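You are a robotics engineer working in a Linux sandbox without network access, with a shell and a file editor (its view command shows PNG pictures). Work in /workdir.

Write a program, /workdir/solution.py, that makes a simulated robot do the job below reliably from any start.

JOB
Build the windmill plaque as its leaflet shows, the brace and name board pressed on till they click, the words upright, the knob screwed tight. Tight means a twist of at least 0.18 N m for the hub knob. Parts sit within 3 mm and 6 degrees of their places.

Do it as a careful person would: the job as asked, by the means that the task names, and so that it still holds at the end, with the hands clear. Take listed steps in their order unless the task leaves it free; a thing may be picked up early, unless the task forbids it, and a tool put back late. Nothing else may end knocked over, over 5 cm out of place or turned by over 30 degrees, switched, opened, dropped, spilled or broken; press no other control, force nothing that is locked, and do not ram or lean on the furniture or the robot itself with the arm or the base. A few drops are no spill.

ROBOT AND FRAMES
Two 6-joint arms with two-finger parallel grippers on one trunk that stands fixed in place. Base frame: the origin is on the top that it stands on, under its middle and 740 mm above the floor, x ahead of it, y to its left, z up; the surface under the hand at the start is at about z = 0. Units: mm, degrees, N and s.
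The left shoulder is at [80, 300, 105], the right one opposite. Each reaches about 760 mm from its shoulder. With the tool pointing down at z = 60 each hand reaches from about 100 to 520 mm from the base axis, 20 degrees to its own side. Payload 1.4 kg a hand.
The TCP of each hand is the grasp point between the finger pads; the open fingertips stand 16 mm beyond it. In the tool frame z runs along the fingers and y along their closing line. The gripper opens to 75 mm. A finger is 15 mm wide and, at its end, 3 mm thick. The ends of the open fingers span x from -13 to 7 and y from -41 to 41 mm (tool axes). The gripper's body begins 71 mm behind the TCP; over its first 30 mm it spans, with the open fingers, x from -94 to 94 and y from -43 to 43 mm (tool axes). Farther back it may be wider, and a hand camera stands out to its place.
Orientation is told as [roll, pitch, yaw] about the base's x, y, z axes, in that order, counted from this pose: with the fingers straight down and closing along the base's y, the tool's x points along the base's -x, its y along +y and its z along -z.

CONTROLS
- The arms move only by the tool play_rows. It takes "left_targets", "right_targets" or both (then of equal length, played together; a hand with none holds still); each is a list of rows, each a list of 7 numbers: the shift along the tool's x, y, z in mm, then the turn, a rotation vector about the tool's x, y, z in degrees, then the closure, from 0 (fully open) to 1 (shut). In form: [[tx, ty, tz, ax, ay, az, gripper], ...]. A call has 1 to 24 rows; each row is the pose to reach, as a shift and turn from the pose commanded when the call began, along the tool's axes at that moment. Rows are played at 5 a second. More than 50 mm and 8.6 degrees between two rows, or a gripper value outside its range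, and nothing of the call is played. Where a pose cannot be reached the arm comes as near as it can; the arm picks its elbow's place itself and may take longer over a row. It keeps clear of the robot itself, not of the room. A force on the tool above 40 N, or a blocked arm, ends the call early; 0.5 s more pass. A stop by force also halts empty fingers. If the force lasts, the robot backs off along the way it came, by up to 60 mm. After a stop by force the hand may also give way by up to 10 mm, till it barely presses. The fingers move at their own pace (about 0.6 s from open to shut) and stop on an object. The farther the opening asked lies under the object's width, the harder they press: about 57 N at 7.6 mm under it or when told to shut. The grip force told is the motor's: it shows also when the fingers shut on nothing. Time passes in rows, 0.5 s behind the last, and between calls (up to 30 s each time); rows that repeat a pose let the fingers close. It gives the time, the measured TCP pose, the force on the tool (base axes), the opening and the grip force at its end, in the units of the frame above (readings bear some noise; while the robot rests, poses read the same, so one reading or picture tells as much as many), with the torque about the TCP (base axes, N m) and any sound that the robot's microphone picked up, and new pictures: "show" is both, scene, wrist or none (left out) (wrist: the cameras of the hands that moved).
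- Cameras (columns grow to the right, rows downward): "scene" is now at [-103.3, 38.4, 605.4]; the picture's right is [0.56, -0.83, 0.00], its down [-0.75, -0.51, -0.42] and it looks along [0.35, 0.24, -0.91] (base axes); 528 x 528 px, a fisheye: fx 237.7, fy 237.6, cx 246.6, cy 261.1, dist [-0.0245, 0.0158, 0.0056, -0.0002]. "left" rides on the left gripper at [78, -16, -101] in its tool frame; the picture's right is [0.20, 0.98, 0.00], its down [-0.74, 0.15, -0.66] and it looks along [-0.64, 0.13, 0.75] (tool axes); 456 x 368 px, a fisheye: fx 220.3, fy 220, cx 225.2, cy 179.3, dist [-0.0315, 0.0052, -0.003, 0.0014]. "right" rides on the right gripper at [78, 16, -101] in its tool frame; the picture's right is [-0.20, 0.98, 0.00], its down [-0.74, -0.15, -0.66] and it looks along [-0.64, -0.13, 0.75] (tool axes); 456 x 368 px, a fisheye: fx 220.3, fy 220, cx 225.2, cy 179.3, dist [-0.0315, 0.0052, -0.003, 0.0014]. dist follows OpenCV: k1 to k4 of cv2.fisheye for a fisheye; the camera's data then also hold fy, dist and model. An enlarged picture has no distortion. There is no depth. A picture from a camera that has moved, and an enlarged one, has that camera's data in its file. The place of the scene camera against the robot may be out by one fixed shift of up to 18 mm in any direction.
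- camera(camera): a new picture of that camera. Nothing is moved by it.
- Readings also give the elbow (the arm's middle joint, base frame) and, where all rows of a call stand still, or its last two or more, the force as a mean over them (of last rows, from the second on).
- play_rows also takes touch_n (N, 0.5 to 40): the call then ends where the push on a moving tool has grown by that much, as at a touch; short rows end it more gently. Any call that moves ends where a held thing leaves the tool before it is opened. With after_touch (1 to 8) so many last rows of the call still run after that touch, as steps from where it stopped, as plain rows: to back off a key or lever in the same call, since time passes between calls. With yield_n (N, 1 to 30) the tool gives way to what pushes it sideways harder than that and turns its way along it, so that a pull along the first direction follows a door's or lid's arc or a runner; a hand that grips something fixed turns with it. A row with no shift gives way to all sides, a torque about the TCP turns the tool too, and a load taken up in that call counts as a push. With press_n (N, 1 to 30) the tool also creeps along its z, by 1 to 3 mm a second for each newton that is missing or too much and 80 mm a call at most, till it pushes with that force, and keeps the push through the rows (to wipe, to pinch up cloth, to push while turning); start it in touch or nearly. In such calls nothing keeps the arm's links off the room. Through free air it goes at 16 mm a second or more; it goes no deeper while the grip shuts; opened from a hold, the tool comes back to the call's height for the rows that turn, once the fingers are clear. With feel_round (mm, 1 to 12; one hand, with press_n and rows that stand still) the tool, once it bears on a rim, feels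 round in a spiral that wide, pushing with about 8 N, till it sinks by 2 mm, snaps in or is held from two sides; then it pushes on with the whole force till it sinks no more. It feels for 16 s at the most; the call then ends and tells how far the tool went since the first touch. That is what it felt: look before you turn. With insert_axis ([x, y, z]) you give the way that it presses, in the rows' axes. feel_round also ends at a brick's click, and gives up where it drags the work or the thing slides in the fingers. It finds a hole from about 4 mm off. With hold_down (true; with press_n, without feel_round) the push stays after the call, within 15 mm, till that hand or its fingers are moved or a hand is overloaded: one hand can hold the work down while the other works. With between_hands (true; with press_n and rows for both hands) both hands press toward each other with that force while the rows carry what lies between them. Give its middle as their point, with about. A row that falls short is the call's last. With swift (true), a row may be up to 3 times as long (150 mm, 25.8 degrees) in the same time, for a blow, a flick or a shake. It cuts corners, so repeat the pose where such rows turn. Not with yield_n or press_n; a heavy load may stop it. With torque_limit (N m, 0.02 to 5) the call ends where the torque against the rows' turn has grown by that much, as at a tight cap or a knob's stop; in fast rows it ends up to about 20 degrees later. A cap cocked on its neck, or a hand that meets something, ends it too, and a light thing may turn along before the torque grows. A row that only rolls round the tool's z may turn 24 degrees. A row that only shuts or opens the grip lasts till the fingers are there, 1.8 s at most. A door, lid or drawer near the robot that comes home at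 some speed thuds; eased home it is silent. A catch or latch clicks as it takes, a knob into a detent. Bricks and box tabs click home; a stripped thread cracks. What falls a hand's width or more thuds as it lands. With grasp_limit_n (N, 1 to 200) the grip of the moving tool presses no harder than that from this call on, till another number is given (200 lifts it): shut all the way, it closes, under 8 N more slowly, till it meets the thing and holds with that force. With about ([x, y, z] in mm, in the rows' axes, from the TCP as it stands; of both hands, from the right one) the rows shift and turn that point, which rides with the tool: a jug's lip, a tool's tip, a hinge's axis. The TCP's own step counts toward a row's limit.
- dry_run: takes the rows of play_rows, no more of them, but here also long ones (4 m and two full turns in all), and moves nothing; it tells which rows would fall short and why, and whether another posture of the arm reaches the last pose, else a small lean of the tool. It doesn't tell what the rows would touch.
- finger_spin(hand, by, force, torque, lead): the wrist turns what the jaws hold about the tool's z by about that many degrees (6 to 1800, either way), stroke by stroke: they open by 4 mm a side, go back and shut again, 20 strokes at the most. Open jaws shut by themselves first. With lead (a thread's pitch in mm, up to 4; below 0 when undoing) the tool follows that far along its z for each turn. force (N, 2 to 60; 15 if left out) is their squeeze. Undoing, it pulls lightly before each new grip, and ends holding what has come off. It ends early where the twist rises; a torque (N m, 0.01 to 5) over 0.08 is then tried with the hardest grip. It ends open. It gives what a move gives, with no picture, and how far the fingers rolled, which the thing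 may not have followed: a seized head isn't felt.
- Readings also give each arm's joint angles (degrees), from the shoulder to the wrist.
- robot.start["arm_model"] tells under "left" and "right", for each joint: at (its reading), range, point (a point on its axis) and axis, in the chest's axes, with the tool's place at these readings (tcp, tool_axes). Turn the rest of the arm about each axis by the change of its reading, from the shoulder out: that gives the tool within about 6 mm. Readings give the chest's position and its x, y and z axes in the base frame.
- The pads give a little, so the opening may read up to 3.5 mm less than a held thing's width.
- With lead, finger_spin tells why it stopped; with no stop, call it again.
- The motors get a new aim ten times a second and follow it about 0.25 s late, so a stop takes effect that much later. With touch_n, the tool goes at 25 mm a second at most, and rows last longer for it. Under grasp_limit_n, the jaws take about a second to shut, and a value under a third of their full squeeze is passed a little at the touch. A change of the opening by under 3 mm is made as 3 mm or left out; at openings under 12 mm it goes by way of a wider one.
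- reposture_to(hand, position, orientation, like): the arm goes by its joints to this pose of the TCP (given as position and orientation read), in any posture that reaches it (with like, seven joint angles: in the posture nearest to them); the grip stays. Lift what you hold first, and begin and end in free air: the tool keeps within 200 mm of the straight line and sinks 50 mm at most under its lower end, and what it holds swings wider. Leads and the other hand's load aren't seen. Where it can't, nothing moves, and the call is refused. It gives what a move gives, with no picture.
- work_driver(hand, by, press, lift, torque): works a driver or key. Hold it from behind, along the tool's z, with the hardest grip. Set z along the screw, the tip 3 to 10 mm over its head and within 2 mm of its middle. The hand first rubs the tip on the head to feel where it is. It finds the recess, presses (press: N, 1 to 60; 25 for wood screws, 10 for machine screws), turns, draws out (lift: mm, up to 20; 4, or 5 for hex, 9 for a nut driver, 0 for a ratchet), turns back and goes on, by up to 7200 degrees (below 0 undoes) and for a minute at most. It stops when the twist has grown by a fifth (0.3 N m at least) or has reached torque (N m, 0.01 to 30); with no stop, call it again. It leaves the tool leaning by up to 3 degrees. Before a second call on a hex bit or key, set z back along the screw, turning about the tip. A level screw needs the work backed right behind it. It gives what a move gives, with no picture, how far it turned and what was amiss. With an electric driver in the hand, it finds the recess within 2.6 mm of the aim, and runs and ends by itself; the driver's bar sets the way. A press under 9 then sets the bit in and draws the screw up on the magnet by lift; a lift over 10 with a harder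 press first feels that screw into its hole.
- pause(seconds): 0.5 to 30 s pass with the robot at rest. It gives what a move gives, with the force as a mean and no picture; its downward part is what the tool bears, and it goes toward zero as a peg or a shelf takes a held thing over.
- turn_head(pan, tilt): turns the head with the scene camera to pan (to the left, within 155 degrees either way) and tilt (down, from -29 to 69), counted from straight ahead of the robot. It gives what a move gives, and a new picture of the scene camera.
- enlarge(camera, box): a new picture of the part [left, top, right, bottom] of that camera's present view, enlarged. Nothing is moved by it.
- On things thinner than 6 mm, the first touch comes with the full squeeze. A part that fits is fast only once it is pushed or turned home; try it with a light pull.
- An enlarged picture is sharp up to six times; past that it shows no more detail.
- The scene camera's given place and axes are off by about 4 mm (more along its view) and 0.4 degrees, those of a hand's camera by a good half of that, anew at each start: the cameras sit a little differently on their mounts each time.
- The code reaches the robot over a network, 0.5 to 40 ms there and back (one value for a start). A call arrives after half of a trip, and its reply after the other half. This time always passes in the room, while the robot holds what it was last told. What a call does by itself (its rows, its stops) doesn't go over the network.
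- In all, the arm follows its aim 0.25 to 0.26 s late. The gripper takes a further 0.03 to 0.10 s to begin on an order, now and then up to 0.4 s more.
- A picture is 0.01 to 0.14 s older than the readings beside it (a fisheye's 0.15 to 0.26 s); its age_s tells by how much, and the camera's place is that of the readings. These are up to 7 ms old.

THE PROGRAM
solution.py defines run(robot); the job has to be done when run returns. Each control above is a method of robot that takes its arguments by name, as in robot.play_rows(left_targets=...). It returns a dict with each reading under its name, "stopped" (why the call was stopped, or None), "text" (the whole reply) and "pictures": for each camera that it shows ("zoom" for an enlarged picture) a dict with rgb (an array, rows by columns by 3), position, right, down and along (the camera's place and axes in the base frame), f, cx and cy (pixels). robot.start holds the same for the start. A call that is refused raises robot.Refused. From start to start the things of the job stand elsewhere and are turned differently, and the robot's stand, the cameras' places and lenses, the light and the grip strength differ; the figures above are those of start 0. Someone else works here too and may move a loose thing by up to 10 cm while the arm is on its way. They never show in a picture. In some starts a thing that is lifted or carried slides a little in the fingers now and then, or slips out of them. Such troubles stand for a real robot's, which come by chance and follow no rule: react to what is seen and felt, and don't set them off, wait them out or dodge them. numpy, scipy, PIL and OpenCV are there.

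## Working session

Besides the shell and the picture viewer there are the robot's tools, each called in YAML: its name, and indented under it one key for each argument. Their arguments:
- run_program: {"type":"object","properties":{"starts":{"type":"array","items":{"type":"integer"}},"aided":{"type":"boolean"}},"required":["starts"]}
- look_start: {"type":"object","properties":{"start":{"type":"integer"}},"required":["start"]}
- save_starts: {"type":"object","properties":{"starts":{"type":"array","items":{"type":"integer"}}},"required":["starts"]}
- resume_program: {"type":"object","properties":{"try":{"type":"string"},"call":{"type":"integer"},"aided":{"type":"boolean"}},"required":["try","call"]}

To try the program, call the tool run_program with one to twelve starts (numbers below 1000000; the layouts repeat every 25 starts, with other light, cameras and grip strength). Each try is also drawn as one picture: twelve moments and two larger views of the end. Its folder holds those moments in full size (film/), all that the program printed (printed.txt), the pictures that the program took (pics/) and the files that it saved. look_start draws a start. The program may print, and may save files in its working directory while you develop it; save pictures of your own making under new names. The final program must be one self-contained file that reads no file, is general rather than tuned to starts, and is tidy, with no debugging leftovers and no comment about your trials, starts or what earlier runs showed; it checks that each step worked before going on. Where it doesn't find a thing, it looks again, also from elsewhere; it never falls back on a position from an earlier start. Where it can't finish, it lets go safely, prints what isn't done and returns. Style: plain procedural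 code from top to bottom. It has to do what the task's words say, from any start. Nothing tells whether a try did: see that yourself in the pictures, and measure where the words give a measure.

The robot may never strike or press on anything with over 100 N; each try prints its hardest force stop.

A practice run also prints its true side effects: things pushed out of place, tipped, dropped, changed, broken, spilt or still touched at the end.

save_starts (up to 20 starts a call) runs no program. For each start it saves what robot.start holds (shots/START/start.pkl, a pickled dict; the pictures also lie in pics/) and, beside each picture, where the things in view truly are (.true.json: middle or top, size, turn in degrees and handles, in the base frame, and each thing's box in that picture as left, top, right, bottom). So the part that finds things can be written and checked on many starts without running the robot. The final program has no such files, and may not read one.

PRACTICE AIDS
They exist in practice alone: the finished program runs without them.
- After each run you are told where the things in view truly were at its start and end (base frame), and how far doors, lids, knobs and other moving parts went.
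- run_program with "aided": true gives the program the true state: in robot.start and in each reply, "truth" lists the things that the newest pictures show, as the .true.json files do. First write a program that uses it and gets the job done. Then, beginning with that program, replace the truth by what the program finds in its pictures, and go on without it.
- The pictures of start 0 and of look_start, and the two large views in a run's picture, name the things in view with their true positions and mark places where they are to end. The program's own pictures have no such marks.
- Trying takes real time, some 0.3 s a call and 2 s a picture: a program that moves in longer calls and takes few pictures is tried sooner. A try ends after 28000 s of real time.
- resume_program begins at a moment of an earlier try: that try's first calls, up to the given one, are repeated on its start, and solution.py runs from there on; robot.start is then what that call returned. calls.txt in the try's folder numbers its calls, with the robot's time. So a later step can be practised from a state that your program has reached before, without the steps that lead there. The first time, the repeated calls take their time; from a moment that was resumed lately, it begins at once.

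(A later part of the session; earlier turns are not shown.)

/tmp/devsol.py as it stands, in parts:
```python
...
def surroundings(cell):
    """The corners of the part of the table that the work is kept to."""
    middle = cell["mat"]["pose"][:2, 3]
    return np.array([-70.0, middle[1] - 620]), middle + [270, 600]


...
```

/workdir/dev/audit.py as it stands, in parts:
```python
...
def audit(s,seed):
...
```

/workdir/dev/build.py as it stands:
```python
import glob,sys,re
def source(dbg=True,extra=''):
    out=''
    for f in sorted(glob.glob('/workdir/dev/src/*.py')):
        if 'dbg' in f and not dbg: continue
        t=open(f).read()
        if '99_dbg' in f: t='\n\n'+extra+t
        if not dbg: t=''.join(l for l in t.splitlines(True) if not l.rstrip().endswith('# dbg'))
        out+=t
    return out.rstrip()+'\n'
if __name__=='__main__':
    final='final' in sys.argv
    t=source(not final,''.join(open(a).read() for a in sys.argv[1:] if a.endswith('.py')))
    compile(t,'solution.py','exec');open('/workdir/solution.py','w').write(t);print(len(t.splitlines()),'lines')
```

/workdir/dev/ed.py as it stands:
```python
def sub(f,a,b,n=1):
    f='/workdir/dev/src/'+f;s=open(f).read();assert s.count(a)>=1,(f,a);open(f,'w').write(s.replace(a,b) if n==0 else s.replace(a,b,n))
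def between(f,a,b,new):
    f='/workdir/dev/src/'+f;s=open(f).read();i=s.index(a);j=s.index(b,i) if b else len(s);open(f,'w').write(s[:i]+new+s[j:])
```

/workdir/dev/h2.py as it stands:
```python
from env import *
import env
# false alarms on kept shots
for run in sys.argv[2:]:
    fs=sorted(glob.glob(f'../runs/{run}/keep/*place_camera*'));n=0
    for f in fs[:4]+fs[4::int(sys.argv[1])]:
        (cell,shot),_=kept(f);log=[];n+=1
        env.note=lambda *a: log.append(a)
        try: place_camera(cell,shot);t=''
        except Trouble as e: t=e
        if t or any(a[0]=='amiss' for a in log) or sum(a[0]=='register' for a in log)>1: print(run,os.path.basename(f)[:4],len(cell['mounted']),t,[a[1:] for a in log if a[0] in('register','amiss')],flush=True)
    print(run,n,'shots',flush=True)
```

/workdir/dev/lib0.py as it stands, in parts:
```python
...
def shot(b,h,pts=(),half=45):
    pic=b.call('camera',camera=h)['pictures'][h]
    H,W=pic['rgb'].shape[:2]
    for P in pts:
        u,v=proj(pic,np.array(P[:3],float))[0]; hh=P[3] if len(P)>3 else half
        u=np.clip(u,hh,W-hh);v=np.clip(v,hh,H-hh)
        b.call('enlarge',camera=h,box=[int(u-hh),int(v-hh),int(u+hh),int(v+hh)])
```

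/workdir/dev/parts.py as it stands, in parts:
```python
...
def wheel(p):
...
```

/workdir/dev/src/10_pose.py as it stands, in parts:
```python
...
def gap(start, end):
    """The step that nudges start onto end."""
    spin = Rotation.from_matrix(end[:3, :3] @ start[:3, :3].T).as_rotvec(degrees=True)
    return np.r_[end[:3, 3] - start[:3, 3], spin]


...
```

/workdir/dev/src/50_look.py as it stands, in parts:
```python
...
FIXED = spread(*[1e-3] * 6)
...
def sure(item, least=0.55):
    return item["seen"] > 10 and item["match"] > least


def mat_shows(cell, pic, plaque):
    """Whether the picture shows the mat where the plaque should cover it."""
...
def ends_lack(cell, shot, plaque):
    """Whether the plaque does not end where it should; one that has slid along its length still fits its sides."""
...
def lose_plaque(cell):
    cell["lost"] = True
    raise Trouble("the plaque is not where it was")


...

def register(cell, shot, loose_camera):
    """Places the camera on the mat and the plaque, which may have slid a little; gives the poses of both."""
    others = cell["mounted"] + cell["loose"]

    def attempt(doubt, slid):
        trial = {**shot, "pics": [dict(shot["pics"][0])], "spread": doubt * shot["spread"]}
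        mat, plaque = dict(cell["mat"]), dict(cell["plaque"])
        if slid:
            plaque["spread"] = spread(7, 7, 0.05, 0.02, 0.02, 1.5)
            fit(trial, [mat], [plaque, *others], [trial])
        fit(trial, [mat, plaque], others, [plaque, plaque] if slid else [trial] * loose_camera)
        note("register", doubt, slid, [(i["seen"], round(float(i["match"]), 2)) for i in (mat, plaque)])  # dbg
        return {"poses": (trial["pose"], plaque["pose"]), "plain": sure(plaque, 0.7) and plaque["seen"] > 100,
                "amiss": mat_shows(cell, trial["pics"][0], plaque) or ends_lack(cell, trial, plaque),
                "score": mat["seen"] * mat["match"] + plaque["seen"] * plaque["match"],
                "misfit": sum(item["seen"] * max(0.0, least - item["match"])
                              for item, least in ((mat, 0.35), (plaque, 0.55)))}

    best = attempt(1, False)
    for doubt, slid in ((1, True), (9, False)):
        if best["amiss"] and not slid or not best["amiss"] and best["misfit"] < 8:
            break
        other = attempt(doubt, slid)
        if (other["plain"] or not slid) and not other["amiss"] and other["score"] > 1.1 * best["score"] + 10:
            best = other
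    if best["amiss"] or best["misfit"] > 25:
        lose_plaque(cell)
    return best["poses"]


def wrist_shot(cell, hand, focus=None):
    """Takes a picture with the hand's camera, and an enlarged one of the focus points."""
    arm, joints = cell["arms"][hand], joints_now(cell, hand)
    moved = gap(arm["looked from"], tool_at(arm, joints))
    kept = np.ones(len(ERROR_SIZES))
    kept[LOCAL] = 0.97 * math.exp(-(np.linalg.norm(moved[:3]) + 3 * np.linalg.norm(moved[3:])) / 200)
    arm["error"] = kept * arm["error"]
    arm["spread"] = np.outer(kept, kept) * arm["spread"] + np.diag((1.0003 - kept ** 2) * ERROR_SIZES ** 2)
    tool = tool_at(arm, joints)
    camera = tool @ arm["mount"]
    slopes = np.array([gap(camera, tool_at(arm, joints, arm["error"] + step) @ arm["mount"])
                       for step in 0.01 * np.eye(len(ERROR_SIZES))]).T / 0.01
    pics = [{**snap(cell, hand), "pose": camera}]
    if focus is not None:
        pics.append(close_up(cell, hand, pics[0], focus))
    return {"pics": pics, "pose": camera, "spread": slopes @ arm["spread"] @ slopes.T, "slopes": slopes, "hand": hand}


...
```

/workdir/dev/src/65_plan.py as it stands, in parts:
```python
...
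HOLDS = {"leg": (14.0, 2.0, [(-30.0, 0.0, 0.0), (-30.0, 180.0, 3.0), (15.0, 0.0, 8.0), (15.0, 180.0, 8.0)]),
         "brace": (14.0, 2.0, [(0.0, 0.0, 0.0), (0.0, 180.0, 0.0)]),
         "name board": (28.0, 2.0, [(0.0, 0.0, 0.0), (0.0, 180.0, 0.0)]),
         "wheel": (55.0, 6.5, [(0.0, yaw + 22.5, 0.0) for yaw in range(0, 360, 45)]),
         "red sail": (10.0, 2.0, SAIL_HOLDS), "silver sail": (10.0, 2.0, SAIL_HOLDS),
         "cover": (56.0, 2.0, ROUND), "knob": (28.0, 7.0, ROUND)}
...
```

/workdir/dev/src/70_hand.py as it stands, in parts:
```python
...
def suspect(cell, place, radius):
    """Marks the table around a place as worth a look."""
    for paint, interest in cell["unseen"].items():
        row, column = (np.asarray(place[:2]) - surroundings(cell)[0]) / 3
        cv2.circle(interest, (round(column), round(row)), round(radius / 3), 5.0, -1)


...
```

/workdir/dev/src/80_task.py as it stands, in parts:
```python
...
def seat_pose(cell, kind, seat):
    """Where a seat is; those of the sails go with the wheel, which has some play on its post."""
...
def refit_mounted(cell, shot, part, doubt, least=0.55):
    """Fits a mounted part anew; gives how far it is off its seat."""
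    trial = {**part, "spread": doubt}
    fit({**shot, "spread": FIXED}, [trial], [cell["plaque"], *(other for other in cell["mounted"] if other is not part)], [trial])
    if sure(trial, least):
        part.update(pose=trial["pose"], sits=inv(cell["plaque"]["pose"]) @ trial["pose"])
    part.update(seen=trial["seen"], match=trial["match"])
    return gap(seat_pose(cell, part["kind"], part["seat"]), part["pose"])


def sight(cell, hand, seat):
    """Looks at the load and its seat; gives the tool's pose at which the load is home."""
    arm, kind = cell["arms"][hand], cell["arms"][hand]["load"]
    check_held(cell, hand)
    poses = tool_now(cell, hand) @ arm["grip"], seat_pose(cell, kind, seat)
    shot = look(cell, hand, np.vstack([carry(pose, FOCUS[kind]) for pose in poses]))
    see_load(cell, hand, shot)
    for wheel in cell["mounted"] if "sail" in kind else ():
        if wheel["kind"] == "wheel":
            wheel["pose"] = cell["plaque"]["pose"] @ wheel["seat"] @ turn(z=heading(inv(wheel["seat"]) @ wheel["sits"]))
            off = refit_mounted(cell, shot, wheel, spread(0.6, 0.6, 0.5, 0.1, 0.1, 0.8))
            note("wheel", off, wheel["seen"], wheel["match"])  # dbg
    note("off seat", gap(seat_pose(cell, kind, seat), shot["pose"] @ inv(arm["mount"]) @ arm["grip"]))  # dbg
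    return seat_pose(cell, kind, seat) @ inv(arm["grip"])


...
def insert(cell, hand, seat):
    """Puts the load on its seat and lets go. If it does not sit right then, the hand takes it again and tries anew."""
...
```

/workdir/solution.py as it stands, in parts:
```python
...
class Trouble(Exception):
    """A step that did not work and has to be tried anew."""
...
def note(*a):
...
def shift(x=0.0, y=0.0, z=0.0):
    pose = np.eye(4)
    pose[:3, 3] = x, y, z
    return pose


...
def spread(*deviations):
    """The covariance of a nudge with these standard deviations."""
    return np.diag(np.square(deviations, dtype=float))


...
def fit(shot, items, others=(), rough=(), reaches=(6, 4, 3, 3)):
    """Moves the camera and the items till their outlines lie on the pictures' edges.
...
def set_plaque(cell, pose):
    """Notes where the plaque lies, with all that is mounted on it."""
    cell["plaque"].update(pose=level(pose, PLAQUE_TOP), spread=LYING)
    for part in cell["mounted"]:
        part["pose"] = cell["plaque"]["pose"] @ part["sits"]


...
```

```bash
cd /workdir/dev; time (python3 h2.py 2 035_start13 034_start8 029_start5 030_start14 > /tmp/a.txt &  python3 h2.py 2 035_start10 035_start11 029_start7 030_start3 > /tmp/b.txt; wait); cat /tmp/a.txt /tmp/b.txt | cut -c1-250; cd ..; python3 dev/build.py final; awk 'length>120' solution.py | cut -c1-150; python3 -m pyflakes solution.py
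```

```text
035_start13 0320 5  [(1, False, [(178, 0.81), (58, 0.41)]), (1, True, [(203, 0.73), (49, 0.62)]), (9, False, [(178, 0.83), (58, 0.42)])]
035_start13 0684 9  [(1, False, [(250, 0.76), (61, 0.28)]), (1, True, [(272, 0.69), (57, 0.41)]), (9, False, [(249, 0.77), (62, 0.29)])]
035_start13 0782 11  [(1, False, [(78, 0.0), (0, 0.0)]), (1, True, [(77, 0.0), (0, 0.0)]), (9, False, [(91, 0.84), (0, 0.0)])]
035_start13 0806 11  [(1, False, [(94, 0.18), (63, 0.72)]), (1, True, [(92, 0.16), (63, 0.58)]), (9, False, [(94, 0.2), (66, 0.65)])]
035_start13 0827 11  [(1, False, [(147, 0.27), (68, 0.79)]), (1, True, [(135, 0.28), (71, 0.8)]), (9, False, [(146, 0.28), (69, 0.79)])]
035_start13 91 shots
034_start8 0360 7  [(1, False, [(434, 0.69), (137, 0.09)]), ('bare', 55), (1, True, [(439, 0.73), (110, 0.79)])]
034_start8 0395 8  [(1, False, [(192, 0.59), (51, 0.15)]), (1, True, [(214, 0.55), (42, 0.08)]), (9, False, [(198, 0.56), (50, 0.16)])]
034_start8 0436 8  [(1, False, [(295, 0.85), (32, 0.11)]), (1, True, [(295, 0.86), (32, 0.15)]), (9, False, [(290, 0.86), (32, 0.11)])]
034_start8 78 shots
029_start5 0382 8  [(1, False, [(226, 0.84), (31, 0.26)]), (1, True, [(235, 0.8), (29, 0.51)]), (9, False, [(224, 0.84), (32, 0.27)])]
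029_start5 75 shots
030_start14 73 shots
035_start10 85 shots
035_start11 0690 10  [(1, False, [(196, 0.7), (101, 0.42)]), (1, True, [(226, 0.6), (78, 0.51)]), (9, False, [(199, 0.7), (102, 0.43)])]
035_start11 0822 12  [(1, False, [(233, 0.31), (42, 0.87)]), (1, True, [(230, 0.32), (45, 0.92)]), (9, False, [(233, 0.32), (43, 0.94)])]
035_start11 0836 12  [(1, False, [(217, 0.8), (38, 0.33)]), (1, True, [(230, 0.75), (36, 0.33)]), (9, False, [(220, 0.8), (38, 0.33)])]
035_start11 91 shots
029_start7 0327 6  [(1, False, [(172, 0.87), (55, 0.38)]), (1, True, [(197, 0.77), (47, 0.45)]), (9, False, [(172, 0.87), (55, 0.4)])]
029_start7 77 shots
030_start3 0361 6  [(1, False, [(163, 0.68), (50, 0.32)]), (1, True, [(185, 0.61), (50, 0.2)]), (9, False, [(166, 0.72), (50, 0.22)])]
030_start3 81 shots
2323 lines
        longest = max(np.linalg.norm(steps[:, :3], axis=1).max() / stride, np.linalg.norm(steps[:, 3:], axis=1).max() / 6)
    fit({**shot, "spread": FIXED}, [trial], [cell["plaque"], *(other for other in cell["mounted"] if other is not part)], [trial])
            plans.append((cost + 12 - 6 * ("examined" in part) + 20 * ("relayed" in part), part, hand, grip, None, spot))
real	1m27.110s
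user	2m49.290s
sys	0m1.058s
python3.13: No module named pyflakes
```

```bash
cd /workdir/dev; cat src/00_head.py src/65_plan.py
```

```text
"""Builds the windmill plaque: legs, brace, name board, wheel, red sails, silver sails, cover, knob.

The arms' readings are off by centimetres, so the mat and the plaque serve as landmarks: in every picture the
outlines of solid models are fitted to the edges seen, which places the camera, the parts and what the hand holds.
Lengths are in mm and angles in degrees.
"""
import contextlib
import itertools
import math
import re

import cv2
import numpy as np
from scipy.linalg import block_diag
from scipy.ndimage import gaussian_filter1d, maximum_filter1d
from scipy.spatial.distance import cdist
from scipy.spatial.transform import Rotation
from scipy.special import expit


class Trouble(Exception):
    """A step that did not work and has to be tried anew."""


# ---------------------------------------------------------------- planning grips
#
# A grip is the pose of a part in the tool's axes.

# For each kind: its width, the fingertips' height over its bottom, and the (x, heading, cost) of each hold on it.
ROUND = [(0.0, yaw, 0.0) for yaw in range(0, 360, 30)]
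SAIL_HOLDS = [(-22.0, 0.0, 0.0), (-15.0, 180.0, 3.0)]
HOLDS = {"leg": (14.0, 2.0, [(-30.0, 0.0, 0.0), (-30.0, 180.0, 3.0), (15.0, 0.0, 8.0), (15.0, 180.0, 8.0)]),
         "brace": (14.0, 2.0, [(0.0, 0.0, 0.0), (0.0, 180.0, 0.0)]),
         "name board": (28.0, 2.0, [(0.0, 0.0, 0.0), (0.0, 180.0, 0.0)]),
         "wheel": (55.0, 6.5, [(0.0, yaw + 22.5, 0.0) for yaw in range(0, 360, 45)]),
         "red sail": (10.0, 2.0, SAIL_HOLDS), "silver sail": (10.0, 2.0, SAIL_HOLDS),
         "cover": (56.0, 2.0, ROUND), "knob": (28.0, 7.0, ROUND)}
HOVER = 50.0
GAPE = 12.0


def grips_for(kind):
    """All (cost, grip): the tool may slant about the fingers' closing line, and lean a little across it."""
    width, height, holds = HOLDS[kind]
    fingertip = FINGERTIP * [kind != "knob", 1, 1]
    opened = np.vstack([gripper_points(width + extra) for extra in (7, 14)])
    grips = []
    for (x, yaw, cost), slant, tip in itertools.product(holds, (0, 12, -12, 24, -24, 32, -32), (0, 7, -7)):
        lift = 6.4 * abs(math.sin(math.radians(slant))) + (width / 2 + 8) * abs(math.sin(math.radians(tip)))
        tool = shift(x, 0, height + lift) @ turn(z=yaw) @ DOWN @ turn(y=slant) @ turn(x=tip) @ shift(*-fingertip)
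        room = distance(carry(tool, opened), BODY[kind], np.eye(4))
        if room > 0.9:
            grips.append((cost + slant ** 2 / 60 + 3.0 * abs(tip) + 4 * max(0.0, 2.5 - room), inv(tool)))
    return sorted(grips, key=lambda entry: entry[0])


GRIPS = {kind: grips_for(kind) for kind in PARTS}


def upright_grips(part):
    """More (cost, grip) for a bar or a sail that has rolled over an edge: the fingers stand more upright than it."""
    roll = math.degrees(math.asin(part["pose"][2, 1]))
    if PERIOD[part["kind"]] < 180 or abs(roll) < 12:
        return []
    middle = shift(z=BAR_HEIGHT / 2)
    return [(cost + 15 + 15 * share, grip @ middle @ turn(x=share * roll) @ inv(middle))
            for share in (0.5, 0.75, 1.0) for cost, grip in GRIPS[part["kind"]] if abs(grip[1, 2]) < 0.01]


def off_the_ground(cell, tool, opening):
    """The pose, raised as far as the fingers need."""
    points = carry(tool, gripper_points(opening))
    return shift(z=max(0.0, (ground(cell, points) + 1.0 - points[:, 2]).max())) @ tool


def over(arm, tool, height=HOVER):
    """The pose from which the tool comes down to this one."""
    return leaning_out(arm, shift(*height * unit(UP - tool[:3, 2])) @ tool, 24)


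def effort(arm, tools):
    """What it costs to bring the tool to these poses: more near the joints' limits and with the arm stretched."""
    joints = []
    for tool in tools:
        joints.append(reach(arm, tool, 2.5))
        if joints[-1] is None:
            return math.inf
    margins = np.min([slack(arm, each) for each in joints], axis=0)
    stretch = max(0.0, 50 - min(each[2] for each in joints))
    return (np.maximum(12 - margins, 0) ** 2).sum() / 8 + (stretch / 8) ** 2 + abs(joints[0][5]) / 60


def lifting_effort(arm, tool):
    return effort(arm, [tool, shift(z=20) @ tool])


def permitted(cell, hand, tool, *on_the_way):
    """Whether the robot lets the tool go to a pose; it keeps its fingers, as they stand, well clear of its body."""
    if tool[0, 3] > 270:
        return True
    arm, other = cell["arms"][hand], cell["arms"][OTHER[hand]]
    told = told_for(arm, tool)
    key = hand, round(width_now(cell, hand) / 5), *np.rint(gap(DOWN, told) / 3)
    if key not in cell["permits"]:
        between = np.linspace(joints_aimed_at(cell, hand), readings_for(arm, tool), 5)[1:-1]
        poses = [chain(hand, joints)[2] for joints in between] + [told_for(arm, pose) for pose in on_the_way]
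        poses += [shift(-4, y, -2) @ told for y in (3, -3)]
        aside = [chain(OTHER[hand], resting_joints(OTHER[hand]))[2]] * len(poses)
        reply = act(cell, "dry_run", **rows_for(arm, poses), **rows_for(other, aside))
        note("dry", hand, tool[:3, 3], reply["text"][:150])  # dbg
        cell["permits"][key] = max(short_rows(reply, hand), default=0) <= len(between)
    return cell["permits"][key]


def crowding(cell, hand, kind, tool, solids):
    """What it costs that the opened hand comes near other things on its last way down."""
    above = over(cell["arms"][hand], tool)
    if above is None:
        return math.inf
    opening = HOLDS[kind][0] + GAPE
    points, shut = gripper_points(opening), gripper_points(HOLDS[kind][0])
    fingers = np.vstack([points[points[:, 2] > -20], shut[shut[:, 2] > -20]])
    rest_of_hand = points[points[:, 2] <= -20]
    poses = [tool, *line(tool, above, 17.0)]
    near = clearance(cell, np.vstack([carry(pose, fingers) for pose in poses]), solids, 8.0)
    bulk = np.vstack([carry(pose, rest_of_hand) for pose in poses])
    screw = carry(cell["plaque"]["pose"], [[HUB_X, 0.0, SCREW_TOP]])
    tips = carry(tool, fingers)
    near = min(near, clearance(cell, bulk, solids[1:], 14.0) - 6, distance(screw, gripper_body(opening), tool) - 3,
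               (bulk[:, 2] - ground(cell, bulk)).min() - 10)
    sunk = max(0.0, (ground(cell, tips) + 1.0 - tips[:, 2]).max())
    if near < -1 or sunk > 5 or not permitted(cell, hand, tool, above):
        return math.inf
    return max(0.0, 4 - near) ** 2 + 2 * sunk


def picking_costs(cell, hand, part, grips=None):
    """What each grip on a lying part costs; one that has failed before costs more."""
    costs = []
    for cost, grip in grips or GRIPS[part["kind"]]:
        tool = part["pose"] @ inv(grip)
        cost += sum(2 + 15 * (np.linalg.norm(gap(failed, tool)) < 11) for failed in cell["failed"][hand])
        costs.append(cost + effort(cell["arms"][hand], [tool]))
    return np.array(costs)


def mounting_costs(cell, hand, kind, seat, wanted):
    """What each of the wanted grips costs at a seat; the knob needs room to be turned."""
    pose = cell["plaque"]["pose"] @ seat
    poses = [pose, shift(z=LEAD[kind] + 8) @ pose]
    if kind == "knob":
        poses += [shift(z=THREAD) @ pose @ turn(z=share * FIRST_STROKE) for share in (0.5, 1.0)]
    return np.array([effort(cell["arms"][hand], (pose @ inv(grip) for pose in poses)) if want else math.inf
                     for want, (_, grip) in zip(wanted, GRIPS[kind])])


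def cheapest(cell, kind, options, limit=math.inf):
    """The cheapest of the options (cost, hand, grip's number, poses of the part, details) once crowding counts."""
    best = limit, None
    for option in sorted(options, key=lambda option: option[0]):
        cost, hand, number, stays = option[:4]
        if cost >= best[0]:
            break
        for pose, solids in stays:
            cost += crowding(cell, hand, kind, pose @ inv(GRIPS[kind][number][1]), solids) if cost < best[0] else 0
        if cost < best[0]:
            best = cost, option
    return best


def direct_plan(cell, part, seats):
    """(cost, hand, grip, seat) for the best way to take a part straight to one of the seats."""
    kind, options = part["kind"], []
    for hand in HANDS:
        solids = obstacles(cell, hand, [part])
        costs = picking_costs(cell, hand, part)
        for seat in seats:
            stays = [(part["pose"], solids), (cell["plaque"]["pose"] @ seat, solids)]
            total = costs + mounting_costs(cell, hand, kind, seat, np.isfinite(costs))
            options += [(cost, hand, number, stays, seat) for number, cost in enumerate(total)]
    cost, option = cheapest(cell, kind, options)
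    return (cost, option[1], GRIPS[kind][option[2]][1], option[4]) if option else (math.inf, None, None, None)


def free_spots(cell, part):
    """(cost, pose) of the level poses in which the part could be put down with room around it, the best first.

    The best are on the mat between the arms, where the cameras have shown that nothing lies.
    """
    kind, (stand, _, plaque, *solids), spots = part["kind"], obstacles(cell, "left", [part]), []
    low, middle = surroundings(cell)[0], cell["plaque"]["pose"][1, 3] / 4
    unseen_there = cv2.blur(np.minimum(sum(cell["unseen"].values()), 1.0), (25, 25))
    for x, y in itertools.product(range(100, 490, 30), range(-540, 541, 30)):
        z = float(ground(cell, np.array([x, y, 0.0])))
        cost = math.hypot(x - 220, y - middle) / 40
        if z == PLAQUE_TOP:
            spots.append((cost + 6 + 20 * (PAINT[kind] == "white"), shift(x, y, z), (FITTINGS, plaque[1])))
        elif z == MAT_TOP or abs(y) <= 360:
            cost += 2 * (z < 1) + 6 * sample(unseen_there, np.array([[[y, x] - low[::-1]]]) / 3).item()
            spots.append((cost, shift(x, y, z), plaque))
    for number, (cost, spot, fixtures) in enumerate(sorted(spots, key=lambda entry: entry[0])):
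        for yaw in range(15 * (number % 2), 360 if PERIOD[kind] > 90 else 16, 30):
            pose = spot @ turn(z=yaw)
            if (not on_a_step(cell, kind, pose, 14.0)
                    and clearance(cell, carry(pose, SKIN[kind]), [stand, fixtures, *solids], 20.0) > 16):
                yield cost, pose


def relay_plan(cell, part, seats):
    """(cost, hand, grip, spot) for the best way to put a part where a hand can take it on to one of the seats."""
    kind, grips = part["kind"], GRIPS[part["kind"]] + upright_grips(part)
    own = np.array([cost for cost, _ in GRIPS[kind]])
    picks, places = [], []
    for hand in HANDS:
        solids, found = obstacles(cell, hand, [part]), []
        first = picking_costs(cell, hand, part, grips)
        for number in np.argsort(first)[:np.isfinite(first).sum()]:
            grip = grips[number][1]
            cost = first[number] + crowding(cell, hand, kind, part["pose"] @ inv(grip), solids)
            found += [(cost, hand, grip)] * math.isfinite(cost)
            if len(found) == 6:
                break
        picks += found
        last = own + np.min([mounting_costs(cell, hand, kind, seat, own < 30) for seat in seats], axis=0)
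        places += [(last[number], hand, GRIPS[kind][number][1]) for number in np.argsort(last)[:8]]
    picks, places = (sorted(entries, key=lambda entry: entry[0])[:8] for entries in (picks, places))
    best = math.inf, None, None, None
    for spot_cost, pose in free_spots(cell, part) if picks else ():
        if spot_cost + picks[0][0] + places[0][0] + 3 >= best[0]:
            break
        chosen = [min(((cost + lifting_effort(cell["arms"][hand], pose @ inv(grip)), hand, grip)
                       for cost, hand, grip in entries), key=lambda entry: entry[0]) for entries in (picks, places)]
        cost = spot_cost + chosen[0][0] + chosen[1][0]
        for _, hand, grip in chosen:
            if cost < best[0]:
                cost += spot_crowding(cell, hand, part, pose, grip)
        if cost < best[0]:
            best = cost, chosen[0][1], chosen[0][2], pose
    return best


def spot_crowding(cell, hand, part, spot, grip):
    tool = off_the_ground(cell, spot @ inv(grip), HOLDS[part["kind"]][0] + GAPE)
    return crowding(cell, hand, part["kind"], tool, obstacles(cell, hand, [part]))


def turning_plan(cell, part, angles):
    """(hand, grip, angle) for turning a part on the hub; the fewer strokes of that angle it takes, the better."""
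    kind, options = part["kind"], []
    for hand in HANDS:
        solids = obstacles(cell, hand, [part])
        for number, cost in enumerate(picking_costs(cell, hand, part)):
            strain = 0.0
            for angle in angles if math.isfinite(cost) else ():
                turned = part["pose"] @ turn(z=angle)
                strain = max(strain, lifting_effort(cell["arms"][hand], turned @ inv(GRIPS[kind][number][1])))
                stays = [(part["pose"], solids), (turned, solids)]
                options.append((cost + strain + 2400 / abs(angle), hand, number, stays, angle))
    _, option = cheapest(cell, kind, options)
    if option is None:
        raise Trouble(f"no hand can turn the {kind}")
    note("turning", kind, _, option[1], option[4], lean(GRIPS[kind][option[2]][1] @ DOWN))  # dbg
    return option[1], GRIPS[kind][option[2]][1], option[4]
```

```bash
cd /workdir; cat > /tmp/e.py <<'EOF'
import sys; sys.path.insert(0,'/workdir/dev')
from ed import *
between('50_look.py','def register(','def wrist_shot(','''def registration(cell, shot, doubt, rounds, slid=False):
    """One try at placing the camera on the mat and the plaque, or else on the mat alone if the plaque has slid."""
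    trial = {**shot, "pics": [dict(shot["pics"][0])], "spread": doubt * shot["spread"]}
    mat, plaque, others = dict(cell["mat"]), dict(cell["plaque"]), cell["mounted"] + cell["loose"]
    if slid:
        plaque["spread"] = spread(7, 7, 0.05, 0.02, 0.02, 1.5)
        fit(trial, [mat], [plaque, *others], [trial])
    fit(trial, [mat, plaque], others, [plaque if slid else trial] * rounds)
    note("register", doubt, slid, [(i["seen"], round(float(i["match"]), 2)) for i in (mat, plaque)])  # dbg
    return {"camera": trial["pose"], "plaque": plaque,
            "amiss": mat_shows(cell, trial["pics"][0], plaque) or ends_lack(cell, trial, plaque),
            "score": mat["seen"] * mat["match"] + plaque["seen"] * plaque["match"],
            "misfit": mat["seen"] * max(0.0, 0.35 - mat["match"]) + plaque["seen"] * max(0.0, 0.55 - plaque["match"])}


def register(cell, shot, rounds):
    """The poses of the camera and of the plaque. If that has gone far, it is left to the scene camera to find it."""
    best = registration(cell, shot, 1, rounds)
    if best["amiss"] or best["misfit"] > 8:
        other = registration(cell, shot, 1, 2, slid=True)
        plain = other["plaque"]["seen"] > 100 and sure(other["plaque"], 0.7)
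        if plain and not other["amiss"] and other["score"] > best["score"] + 15:
            best = other
    if best["misfit"] > 8 and not best["amiss"]:
        other = registration(cell, shot, 9, rounds)
        if not other["amiss"] and other["score"] > 1.2 * best["score"] + 10:
            best = other
    if best["amiss"] or best["misfit"] > 25:
        lose_plaque(cell)
    return best["camera"], best["plaque"]["pose"]


''')
sub('60_move.py','''        longest = max(np.linalg.norm(steps[:, :3], axis=1).max() / stride, np.linalg.norm(steps[:, 3:], axis=1).max() / 6)
''','''        longest = (np.linalg.norm(steps.reshape(-1, 2, 3), axis=2) / [stride, 6]).max()
''')
sub('80_task.py','''    trial = {**part, "spread": doubt}
    fit({**shot, "spread": FIXED}, [trial], [cell["plaque"], *(other for other in cell["mounted"] if other is not part)], [trial])
''','''    trial, others = {**part, "spread": doubt}, [other for other in cell["mounted"] if other is not part]
    fit({**shot, "spread": FIXED}, [trial], [cell["plaque"], *others], [trial])
''')
sub('80_task.py','''            plans.append((cost + 12 - 6 * ("examined" in part) + 20 * ("relayed" in part), part, hand, grip, None, spot))
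''','''            cost += 12 - 6 * ("examined" in part) + 20 * ("relayed" in part)
            plans.append((cost, part, hand, grip, None, spot))
''')
EOF
python3 /tmp/e.py; cd dev; (python3 h3.py 1 035_start13 030_start14 > /tmp/a.txt &  python3 h3.py 2 035_start10 030_start3 > /tmp/b.txt; wait); cat /tmp/a.txt /tmp/b.txt | cut -c1-130 | grep -v lost; cat /tmp/a.txt /tmp/b.txt | grep -c lost; cd ..; python3 dev/build.py final;  awk 'length>120' solution.py | cut -c1-150
cat > dev/unused.py <<'EOF'
import ast,sys,builtins
t=ast.parse(open('/workdir/solution.py').read())
loads={n.id for n in ast.walk(t) if isinstance(n,ast.Name) and isinstance(n.ctx,ast.Load)}
top=set()
for n in t.body:
    if isinstance(n,(ast.FunctionDef,ast.ClassDef)): top.add(n.name)
    elif isinstance(n,ast.Assign): top|={x.id for tg in n.targets for x in ast.walk(tg) if isinstance(x,ast.Name)}
    elif isinstance(n,(ast.Import,ast.ImportFrom)): top|={a.asname or a.name for a in n.names}
print('unused top',top-loads)
for f in [n for n in t.body if isinstance(n,ast.FunctionDef)]:
    st={x.id for x in ast.walk(f) if isinstance(x,ast.Name) and isinstance(x.ctx,ast.Store)}|{a.arg for g in ast.walk(f) if isinstance(g,(ast.FunctionDef,ast.Lambda)) for a in g.args.args+g.args.kwonlyargs+[x for x in (g.args.vararg,g.args.kwarg) if x]}|{g.name for g in ast.walk(f) if isinstance(g,ast.FunctionDef) and g is not f}|{h.name for h in ast.walk(f) if isinstance(h,ast.ExceptHandler) and h.name}
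    ld={x.id for x in ast.walk(f) if isinstance(x,ast.Name) and isinstance(x.ctx,ast.Load)}
    if st-ld-{'_'}: print(f.name,'unused',st-ld-{'_'})
    if u:=ld-st-top-set(dir(builtins)): print(f.name,'UNDEFINED',u)
    if s:=st&top: print(f.name,'shadows',s)
EOF
python3 dev/unused.py
```

```text
035_start13 0011 0 d 10 a 4 (10) ok 0.4 
035_start13 0016 0 d 9 a 91 (8) ok 1.1 
035_start13 0016 0 d 9 a 89 (9) ok 1.0 
035_start13 0043 0 d 12 a 79 (2) ok 0.7 
035_start13 0046 0 d 61 a 181 (61) WRONG 60.8 [(1, False, [(331, 0.62), (148, 0.77)])]
035_start13 0043 0 d 5 a 273 (2) ok 0.8 
035_start13 0201 3 d 10 a 4 (9) WRONG 9.5 [(1, False, [(232, 0.89), (96, 0.67)])]
035_start13 0329 5 d 31 a 72 (3) WRONG 2.8 [(1, False, [(407, 0.56), (133, 0.1)]), ('bare', 43), (1, True, [(388, 0.63), (121, 0.8
035_start13 0746 10 d 4 a 271 (1) ok 0.4 
030_start14 0012 0 d 13 a 182 (0) ok 0.1 
030_start14 0047 0 d 69 a 181 (69) WRONG 70.7 [(1, False, [(251, 0.72), (163, 0.81)]), ('ends', 7, 3.2046559512615205)]
030_start14 0050 0 d 9 a 275 (0) ok 0.0 
030_start14 0047 0 d 32 a 87 (2) ok 0.1 
030_start14 0089 1 d 8 a 273 (0) ok 0.0 
030_start14 0361 7 d 5 a 178 (6) WRONG 5.6 [(1, False, [(120, 0.63), (144, 0.77)]), ('ends', 24, 4.4412225723266605)]
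035_start10 0011 0 d 7 a 40 (5) WRONG 3.8 [(1, False, [(396, 0.42), (199, 0.85)])]
035_start10 0011 0 d 28 a 92 (28) ok 1.7 
035_start10 0054 0 d 55 a 264 (58) WRONG 57.5 [(1, False, [(262, 0.47), (132, 0.59)]), ('bare', 9), ('ends', 38, 8.635232466459275
035_start10 0114 1 d 14 a 177 (1) ok 0.1 
035_start10 0230 4 d 8 a 185 (7) WRONG 7.6 [(1, False, [(317, 0.62), (67, 0.95)])]
035_start10 0331 6 d 12 a 301 (0) ok 0.0 
035_start10 0491 8 d 15 a 267 (0) ok 0.0 
035_start10 0777 12 d 13 a 95 (0) ok 0.0 
030_start3 0012 0 d 4 a 282 (2) ok 1.1 
030_start3 0018 0 d 16 a 44 (3) ok 0.7 
030_start3 0048 0 d 15 a 181 (2) ok 0.1 
030_start3 0048 0 d 9 a 272 (8) ok 0.4 
030_start3 0051 0 d 20 a 178 (0) ok 0.0 
030_start3 0093 1 d 5 a 91 (0) ok 0.0 
030_start3 0292 4 d 14 a 7 (13) WRONG 12.1 [(1, False, [(279, 0.71), (91, 0.89)]), ('bare', 8)]
030_start3 0395 6 d 5 a 269 (0) ok 0.0 
030_start3 0631 11 d 15 a 15 (0) ok 0.1 
030_start3 0805 14 d 76 a -2 (76) WRONG 75.8 [(1, False, [(412, 0.71), (121, 0.35)]), ('bare', 4), ('ends', 21, 3.823568761721255)
23
2326 lines
unused top {'run'}
at_height shadows {'outline'}
prism shadows {'outline'}
drawn shadows {'outline'}
hidden shadows {'reach'}
outline shadows {'outward'}
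crossings shadows {'reach'}
contrast shadows {'reach'}
likeness shadows {'reach'}
nearest_edges shadows {'reach'}
best_nudge shadows {'reach'}
fit shadows {'reach', 'slack'}
search shadows {'slack'}
grips_for shadows {'holds'}
suspect unused {'paint'}
sight unused {'off'}
```

```bash
cd /workdir; cat > /tmp/e.py <<'EOF'
import sys,re,glob; sys.path.insert(0,'/workdir/dev')
from ed import *
for f in glob.glob('/workdir/dev/src/*.py')+glob.glob('/workdir/dev/g[0-9].py')+['/workdir/dev/audit.py']:
    s=open(f).read()
    s=re.sub(r'(?<![\w.])reach\((?=arm|cell)','reachable(',s)
    s=re.sub(r'(?<![\w.])slack\((?=arm|cell)','joint_room(',s)
    s=re.sub(r'(?<![\w.])outward\((?=hand|arm)','radial(',s)
    open(f,'w').write(s)
sub('70_hand.py','''    for paint, interest in cell["unseen"].items():
        row, column = (np.asarray(place[:2]) - surroundings(cell)[0]) / 3
''','''    row, column = (np.asarray(place[:2]) - surroundings(cell)[0]) / 3
    for interest in cell["unseen"].values():
''')
sub('80_task.py','''            off = refit_mounted(cell, shot, wheel, spread(0.6, 0.6, 0.5, 0.1, 0.1, 0.8))
            note("wheel", off, wheel["seen"], wheel["match"])  # dbg
''','''            refit_mounted(cell, shot, wheel, spread(0.6, 0.6, 0.5, 0.1, 0.1, 0.8))
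            note("wheel", gap(seat_pose(cell, "wheel", wheel["seat"]), wheel["pose"]), wheel["seen"], wheel["match"])  # dbg
''')
sub('65_plan.py','''    width, height, holds = HOLDS[kind]''','''    width, height, places = HOLDS[kind]''')
sub('65_plan.py','''itertools.product(holds, (0, 12''','''itertools.product(places, (0, 12''')
EOF
python3 /tmp/e.py; cat dev/src/10_pose.py dev/src/20_solids.py dev/src/40_arm.py
```

```text
# ---------------------------------------------------------------- poses (4 x 4 matrices)

UP = np.array([0.0, 0.0, 1.0])


def shift(x=0.0, y=0.0, z=0.0):
    pose = np.eye(4)
    pose[:3, 3] = x, y, z
    return pose


def turn(x=0.0, y=0.0, z=0.0):
    """The pose of a rotation vector."""
    pose = np.eye(4)
    pose[:3, :3] = cv2.Rodrigues(np.radians([x, y, z], dtype=float))[0]
    return pose


def inv(pose):
    out = np.eye(4)
    out[:3, :3] = pose[:3, :3].T
    out[:3, 3] = -pose[:3, :3].T @ pose[:3, 3]
    return out


def carry(pose, points):
    return np.asarray(points, float) @ pose[:3, :3].T + pose[:3, 3]


def nudged(pose, step):
    """The pose shifted by step[:3] and turned about its own origin by step[3:], in outer axes."""
    out = pose.copy()
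    out[:3, :3] = turn(*step[3:])[:3, :3] @ pose[:3, :3]
    out[:3, 3] += step[:3]
    return out


def gap(start, end):
    """The step that nudges start onto end."""
    spin = Rotation.from_matrix(end[:3, :3] @ start[:3, :3].T).as_rotvec(degrees=True)
    return np.r_[end[:3, 3] - start[:3, 3], spin]


def heading(pose):
    return math.degrees(math.atan2(pose[1, 0], pose[0, 0]))


def lean(pose):
    return math.degrees(math.acos(np.clip(pose[2, 2], -1.0, 1.0)))


def unit(vectors):
    return vectors / (np.linalg.norm(vectors, axis=-1, keepdims=True) + 1e-12)


def spread(*deviations):
    """The covariance of a nudge with these standard deviations."""
    return np.diag(np.square(deviations, dtype=float))


def spread_about(pivot, covariance, pose):
    """The covariance of a nudge of the pose, from that of a nudge about the pivot and in its axes."""
    slopes = block_diag(pivot[:3, :3], pivot[:3, :3])
    slopes[:3, 3:] = np.radians(np.cross(pivot[:3, :3].T, pose[:3, 3] - pivot[:3, 3]).T)
    return slopes @ covariance @ slopes.T


# ---------------------------------------------------------------- solids

def rectangle(x0, x1, y0, y1):
    return np.array([[x0, y0], [x1, y0], [x1, y1], [x0, y1]], float)


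def circle(radius, x=0.0, y=0.0, sides=32):
    angles = np.arange(sides) * 2 * np.pi / sides
    return np.c_[x + radius * np.cos(angles), y + radius * np.sin(angles)]


def at_height(outline, z):
    return np.c_[outline, np.full(len(outline), float(z))]


def loft(rings, paint, pose=np.eye(4)):
    """A convex solid through rings of corners, listed from the bottom up and anticlockwise.

    Each of its edges holds its two ends and the normals of the two faces that meet there.
    """
    rings = carry(pose, np.array(rings))
    ahead = np.roll(rings, -1, axis=1)
    sides = unit(np.cross(ahead[1:] - rings[:-1], rings[1:] - ahead[:-1]))
    ends = unit(np.cross(rings, ahead).sum(axis=1))
    count = rings.shape[1]
    layers = np.concatenate([np.tile(-ends[0], (1, count, 1)), sides, np.tile(ends[-1], (1, count, 1))])
    edges = [np.stack([rings, ahead, layers[:-1], layers[1:]], axis=2),
             np.stack([rings[:-1], rings[1:], sides, np.roll(sides, 1, axis=1)], axis=2)]
    normals = np.vstack([sides.reshape(-1, 3), -ends[0], ends[-1]])
    anchors = np.vstack([rings[:-1].reshape(-1, 3), rings[0, 0], rings[-1, 0]])
    return {"edges": np.vstack([edge.reshape(-1, 4, 3) for edge in edges]), "paint": paint,
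            "planes": np.c_[normals, (normals * anchors).sum(axis=1)], "corners": rings.reshape(-1, 3)}


def prism(outline, z0, z1, paint, pose=np.eye(4)):
    return loft([at_height(outline, z0), at_height(outline, z1)], paint, pose)


def lathe(profile, paint, x=0.0, y=0.0, sides=32):
    return loft([at_height(circle(radius, x, y, sides), z) for radius, z in profile], paint)


def rod(start, end, radius):
    way = unit(np.subtract(end, start))
    pose = shift(*start)
    pose[:3, :3] = Rotation.align_vectors([way], [UP])[0].as_matrix()
    return prism(circle(radius, sides=8), -0.8 * radius, math.dist(start, end) + 0.8 * radius, "black", pose)


def drawn(outline, z, paint):
    """A line on a top face: it shows where that face does, and hides nothing."""
    points = at_height(outline, z)
    normals = np.tile(UP, (len(points) - 1, 1))
    return {"edges": np.stack([points[:-1], points[1:], normals, normals], axis=1), "paint": paint}


def pierced(outer, inner, z0, z1, paint, hole_paint):
    """The pieces of a prism with a hole: the edges of both walls, and the sectors that hide what lies behind."""
    wall = prism(inner, z0, z1, paint)["edges"][:2 * len(inner)]
    wall[:, 2:, :2] *= -1
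    pieces = [{"edges": prism(outer, z0, z1, paint)["edges"], "paint": paint}, {"edges": wall, "paint": hole_paint}]
    share = len(outer) // len(inner)
    for i in range(len(inner)):
        arc = np.roll(outer, -share * i, axis=0)[:share + 1]
        sector = prism(np.vstack([inner[i], arc, inner[(i + 1) % len(inner)]]), z0, z1, paint)
        pieces.append({**sector, "edges": sector["edges"][:0]})
    return pieces


def shape(pieces):
    edges = np.vstack([piece["edges"] for piece in pieces])
    fold = (edges[:, 2] * edges[:, 3]).sum(axis=1)
    solids = [piece for piece in pieces if "planes" in piece]
    most = max(len(solid["planes"]) for solid in solids)
    centres = np.array([solid["corners"].mean(axis=0) for solid in solids])
    return {"edges": edges,
            "paint": np.repeat([piece["paint"] for piece in pieces], [len(piece["edges"]) for piece in pieces]),
            "sharp": (fold < 0.5) | (fold > 0.99999),
            "planes": np.array([np.resize(solid["planes"], (most, 4)) for solid in solids]),
            "corners": [solid["corners"] for solid in solids],
            "centres": centres,
            "radii": np.array([np.linalg.norm(solid["corners"] - centre, axis=1).max()
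                               for solid, centre in zip(solids, centres)])}


def hidden(body, pose, eye, points, margin=0.0):
    """Which points the body, grown by the margin, hides from the eye."""
    back = inv(pose)
    eye, points = carry(back, eye), carry(back, points)
    ways, centres = points - eye, body["centres"] - eye
    lengths = (ways ** 2).sum(axis=1, keepdims=True)
    reach = ways @ centres.T
    share = np.clip(reach / lengths, 0.0, 1.0)
    miss = (centres ** 2).sum(axis=1) - share * (2 * reach - share * lengths)
    rows, solids = np.nonzero(miss < (body["radii"] + 2 * margin) ** 2)
    planes = body["planes"][solids]
    near = (body["planes"] @ np.r_[eye, -1.0] - margin)[solids]
    far = np.einsum("nkj,nj->nk", planes[..., :3], points[rows]) - planes[..., 3] - margin
    with np.errstate(divide="ignore", invalid="ignore"):
        crossing = near / (near - far)
    enter = np.where(near > 0, np.where(far > 0, 1.0, crossing), 0.0).max(axis=1)
    leave = np.where(far > 0, crossing, 1.0).min(axis=1)
    out = np.zeros(len(points), bool)
    out[rows[enter < leave]] = True
    return out


def skin(body, spacing=7.0):
    """Points spread over the edges of a body."""
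    shares = np.linspace(0, 1, 24)[:, None, None]
    points = (body["edges"][:, 0] * (1 - shares) + body["edges"][:, 1] * shares).reshape(-1, 3)
    points = points[np.argsort(points[:, 2], kind="stable")]
    return points[np.unique(np.floor(points / spacing), axis=0, return_index=True)[1]]


def distance(points, body, pose, most=30.0):
    """How near the points come to a body, if nearer than the most that matters."""
    points = carry(inv(pose), points)
    rows, solids = np.nonzero(cdist(points, body["centres"]) < body["radii"] + most)
    planes = body["planes"][solids]
    return (np.einsum("nkj,nj->nk", planes[..., :3], points[rows]) - planes[..., 3]).max(axis=1).min(initial=most)


# ---------------------------------------------------------------- the arms' geometry

HANDS = ("left", "right")
SIDE = {"left": 1.0, "right": -1.0}
OTHER = {"left": "right", "right": "left"}
DOWN = np.diag([-1.0, 1.0, -1.0, 1.0])
# With the upper arm upright and the tool down: a point on each joint's axis, the axis, and the tool.
JOINT_POINTS = np.array([[60, 0, 64], [80, 0, 105], [80, 0, 369], [325, 0, 429], [325, 0, 355], [325, 0, 320]], float)
JOINT_AXES = np.array([[0, 0, -1], [0, 1, 0], [0, 1, 0], [0, 1, 0], [1, 0, 0], [0, 0, 1]], float)
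JOINT_ZERO = np.array([0, 0, 90, 90, 90, 0], float)
JOINT_LOW = np.array([-148, -88, 2, -88, 2, -118], float)
JOINT_HIGH = np.array([173, 118, 175, 88, 178, 118], float)
TOOL_ZERO = shift(281.0, 0.0, 188.7) @ DOWN


def chain(hand, joints):
    """The joints' points and axes, and the tool's pose, at these joint angles."""
    mirror = np.array([SIDE[hand], 1.0, SIDE[hand]])
    pose = shift(0.0, 300.0 * SIDE[hand], 0.0)
    points, axes = [], []
    for point, axis, angle in zip(JOINT_POINTS, JOINT_AXES * mirror, joints - JOINT_ZERO):
        points.append(carry(pose, point))
        axes.append(pose[:3, :3] @ axis)
        pose = pose @ shift(*point) @ turn(*(axis * angle)) @ shift(*-point)
    return np.array(points), np.array(axes), pose @ TOOL_ZERO


def joints_for(hand, tool):
    """The elbow-up joint angles for a tool pose, or None where it is too far away."""
    side = SIDE[hand]
    wrist = carry(tool, [-44.0, 0.0, -166.3]) - [60.0, 300.0 * side, 105.0]
    swing = math.atan2(wrist[1], wrist[0])
    local = turn(z=-math.degrees(swing))[:3, :3] @ tool[:3, :3] @ DOWN[:3, :3]
    pitch = math.atan2(local[0, 2], local[2, 2])
    sway = -math.asin(np.clip(local[1, 2], -1, 1))
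    roll = math.atan2(local[1, 0], local[1, 1])
    out = math.hypot(wrist[0], wrist[1]) - 20.0 + 74.0 * math.sin(pitch)
    rise = wrist[2] + 74.0 * math.cos(pitch)
    upper, fore, crook = 264.0, math.hypot(245.0, 60.0), math.atan2(60.0, 245.0)
    span = math.hypot(out, rise)
    if not 40.0 < span < upper + fore:
        return None
    shoulder = math.atan2(out, rise) - math.acos((upper ** 2 + span ** 2 - fore ** 2) / (2 * upper * span))
    elbow = math.acos((span ** 2 - upper ** 2 - fore ** 2) / (2 * upper * fore)) + crook - math.pi / 2
    return JOINT_ZERO + np.degrees([-side * swing, shoulder, elbow, pitch - shoulder - elbow, side * sway, side * roll])


# An arm's error: six joint offsets, the shift and the tilt of its base, and a nudge that holds only near one pose.
ERROR_SIZES = np.array([2.2] * 6 + [12.0, 12.0, 1.5, 0.15, 0.15] + [1.2] * 3 + [0.3] * 3)
LOCAL = slice(11, 17)


def base_error(error):
    return shift(*error[6:9]) @ turn(*error[9:11])


def tool_at(arm, joints, error=None):
    """Where the tool truly is at these joint readings."""
    error = arm["error"] if error is None else error
    return nudged(base_error(error) @ chain(arm["hand"], joints + error[:6])[2], error[LOCAL])


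def readings_for(arm, tool):
    """The joint readings at which the tool truly has this pose, or None."""
    error = arm["error"]
    joints = joints_for(arm["hand"], inv(base_error(error)) @ nudged(tool, -error[LOCAL]))
    return None if joints is None else joints - error[:6]


def told_tool(reading, hand):
    pose = shift(*reading[hand + "_position"])
    pose[:3, :3] = Rotation.from_euler("xyz", reading[hand + "_orientation"], degrees=True).as_matrix()
    return pose @ DOWN


def joints_now(cell, hand):
    joints = joints_for(hand, told_tool(cell["reading"], hand))
    return np.delete(np.array(cell["reading"][hand + "_joint angles"], float), 2) if joints is None else joints


def tool_now(cell, hand):
    return tool_at(cell["arms"][hand], joints_now(cell, hand))


def width_now(cell, hand):
    return cell["reading"][hand + "_width"]


# A finger's cross sections in the tool's axes: z, the span in x, and the thickness.
FINGER = [(-52.0, -51.7, 5.6, 23.9), (-13.0, -29.2, 5.3, 7.7), (16.0, -8.3, 4.5, 2.9)]
FINGERTIP = np.array([-1.9, 0.0, 16.0])
FULL_OPENING = 75.0


def finger_pieces(width, sections):
    pieces = []
    for side in (1, -1):
        rings = [at_height(rectangle(x0, x1, *sorted([side * (width / 2 + 0.36), side * (width / 2 + thickness)])), z)
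                 for z, x0, x1, thickness in sections]
        pieces += [loft(pair, "black") for pair in zip(rings, rings[1:])]
    return pieces


def fingers_body(width):
    """The fingers, with only those edges that show as their outline."""
    pieces = finger_pieces(width, FINGER)
    for piece in pieces:
        piece["edges"] = piece["edges"][piece["edges"][:, :2, 2].max(axis=1) > FINGER[0][0]]
    body = shape(pieces)
    body["sharp"][:] = False
    return body


def gripper_body(width):
    return shape([*finger_pieces(width, [(-75.0, -60.0, 8.0, 26.0), *FINGER]),
                  prism(rectangle(-95, 20, -50, 50), -200.0, -64.0, "black")])


def gripper_points(width):
    """Points all over the lower side of the hand, in the tool's axes."""
    z = np.array([16, 11, 5, -3, -13, -26, -39, -52.0])
    x0, x1, thickness = (np.interp(z, *np.array(FINGER).T[[0, i]]) for i in (1, 2, 3))
    fingers = [np.c_[x0 + share * (x1 - x0), side * (width / 2 + outer * thickness), z]
               for share in (0, 0.25, 0.5, 0.75, 1) for side in (1, -1) for outer in (0, 1)]
    body = itertools.product(np.linspace(-94, 94, 9), (-43, -15, 15, 43), (-71, -120))
    return np.vstack([*fingers, list(body), at_height(circle(50, -44, sides=8), -200)])


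def stand_pieces(cell):
    """The arms' feet and the pole of the scene camera."""
    x, y = np.mean([arm["error"][6:8] for arm in cell["arms"].values()], axis=0)
    pieces = [lathe([(44, 0), (44, 55)], "black", x + 8, y, 12), rod([x + 8, y, 50], [x - 120, y, 500], 24)]
    for foot in (y + 300, y - 300):
        pieces += [prism(rectangle(x + 25, x + 95, foot - 100, foot + 100), 0.0, 8.0, "black"),
                   lathe([(48, 0), (48, 140)], "black", x + 62, foot, 12)]
    return pieces


def arm_pieces(cell, hand, joints):
    arm = cell["arms"][hand]
    points, _, tool = chain(hand, joints + arm["error"][:6])
    points, tool = carry(base_error(arm["error"]), points), base_error(arm["error"]) @ tool
    crook = points[2] + 60 * unit(np.cross(points[3] - points[2], np.cross(UP, points[3] - points[0])))
    return [rod(points[1], points[2], 45), rod(points[2], crook, 50), rod(crook, points[3], 45),
            rod(points[3], points[4], 45), rod(points[4], carry(tool, [-44, 0, -100]), 45),
            prism(rectangle(-95, 100, -62, 62), -125.0, -50.0, "black", tool),
            *[prism(rectangle(-45, 6, y - 15, y + 15), -50.0, 16.0, "black", tool)
              for y in np.array([1, -1]) * (width_now(cell, hand) / 2 + 10)]]
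```

```bash
cd /workdir; python3 - <<'EOF'
import re
f='/workdir/dev/src/20_solids.py';s=open(f).read();s=re.sub(r'\boutline\b','contour',s);open(f,'w').write(s)
EOF
python3 dev/build.py final; python3 dev/unused.py; awk 'length>120' solution.py | cut -c1-150
cat > dev/x/lost.py <<'EOF'
plain_watch, plain_open, FAULTS = watch_plaque, open_places, set()


def watch_plaque(cell):
    key = len(cell["mounted"]), any(arm["load"] for arm in cell["arms"].values())
    if key in ((0, False), (1, True)) and key not in FAULTS:
        FAULTS.add(key)
        note("FAULT shift")
        set_plaque(cell, shift(0, 30) @ cell["plaque"]["pose"])
    plain_watch(cell)


def open_places(cell):
    if len(cell["mounted"]) == 3:
        cell["straight"] = True
        raise Trouble("enough")
    return plain_open(cell)
EOF
python3 dev/build.py dev/x/lost.py
```

```text
2326 lines
unused top {'run'}
2483 lines
```

```bash
cd /workdir; sed -i 's/    if len(cell\["mounted"\]) == 3:/    if len(cell["mounted"]) == 3 and not cell["straight"]:/' dev/x/lost.py; python3 dev/build.py dev/x/lost.py
```

```text
2483 lines
```

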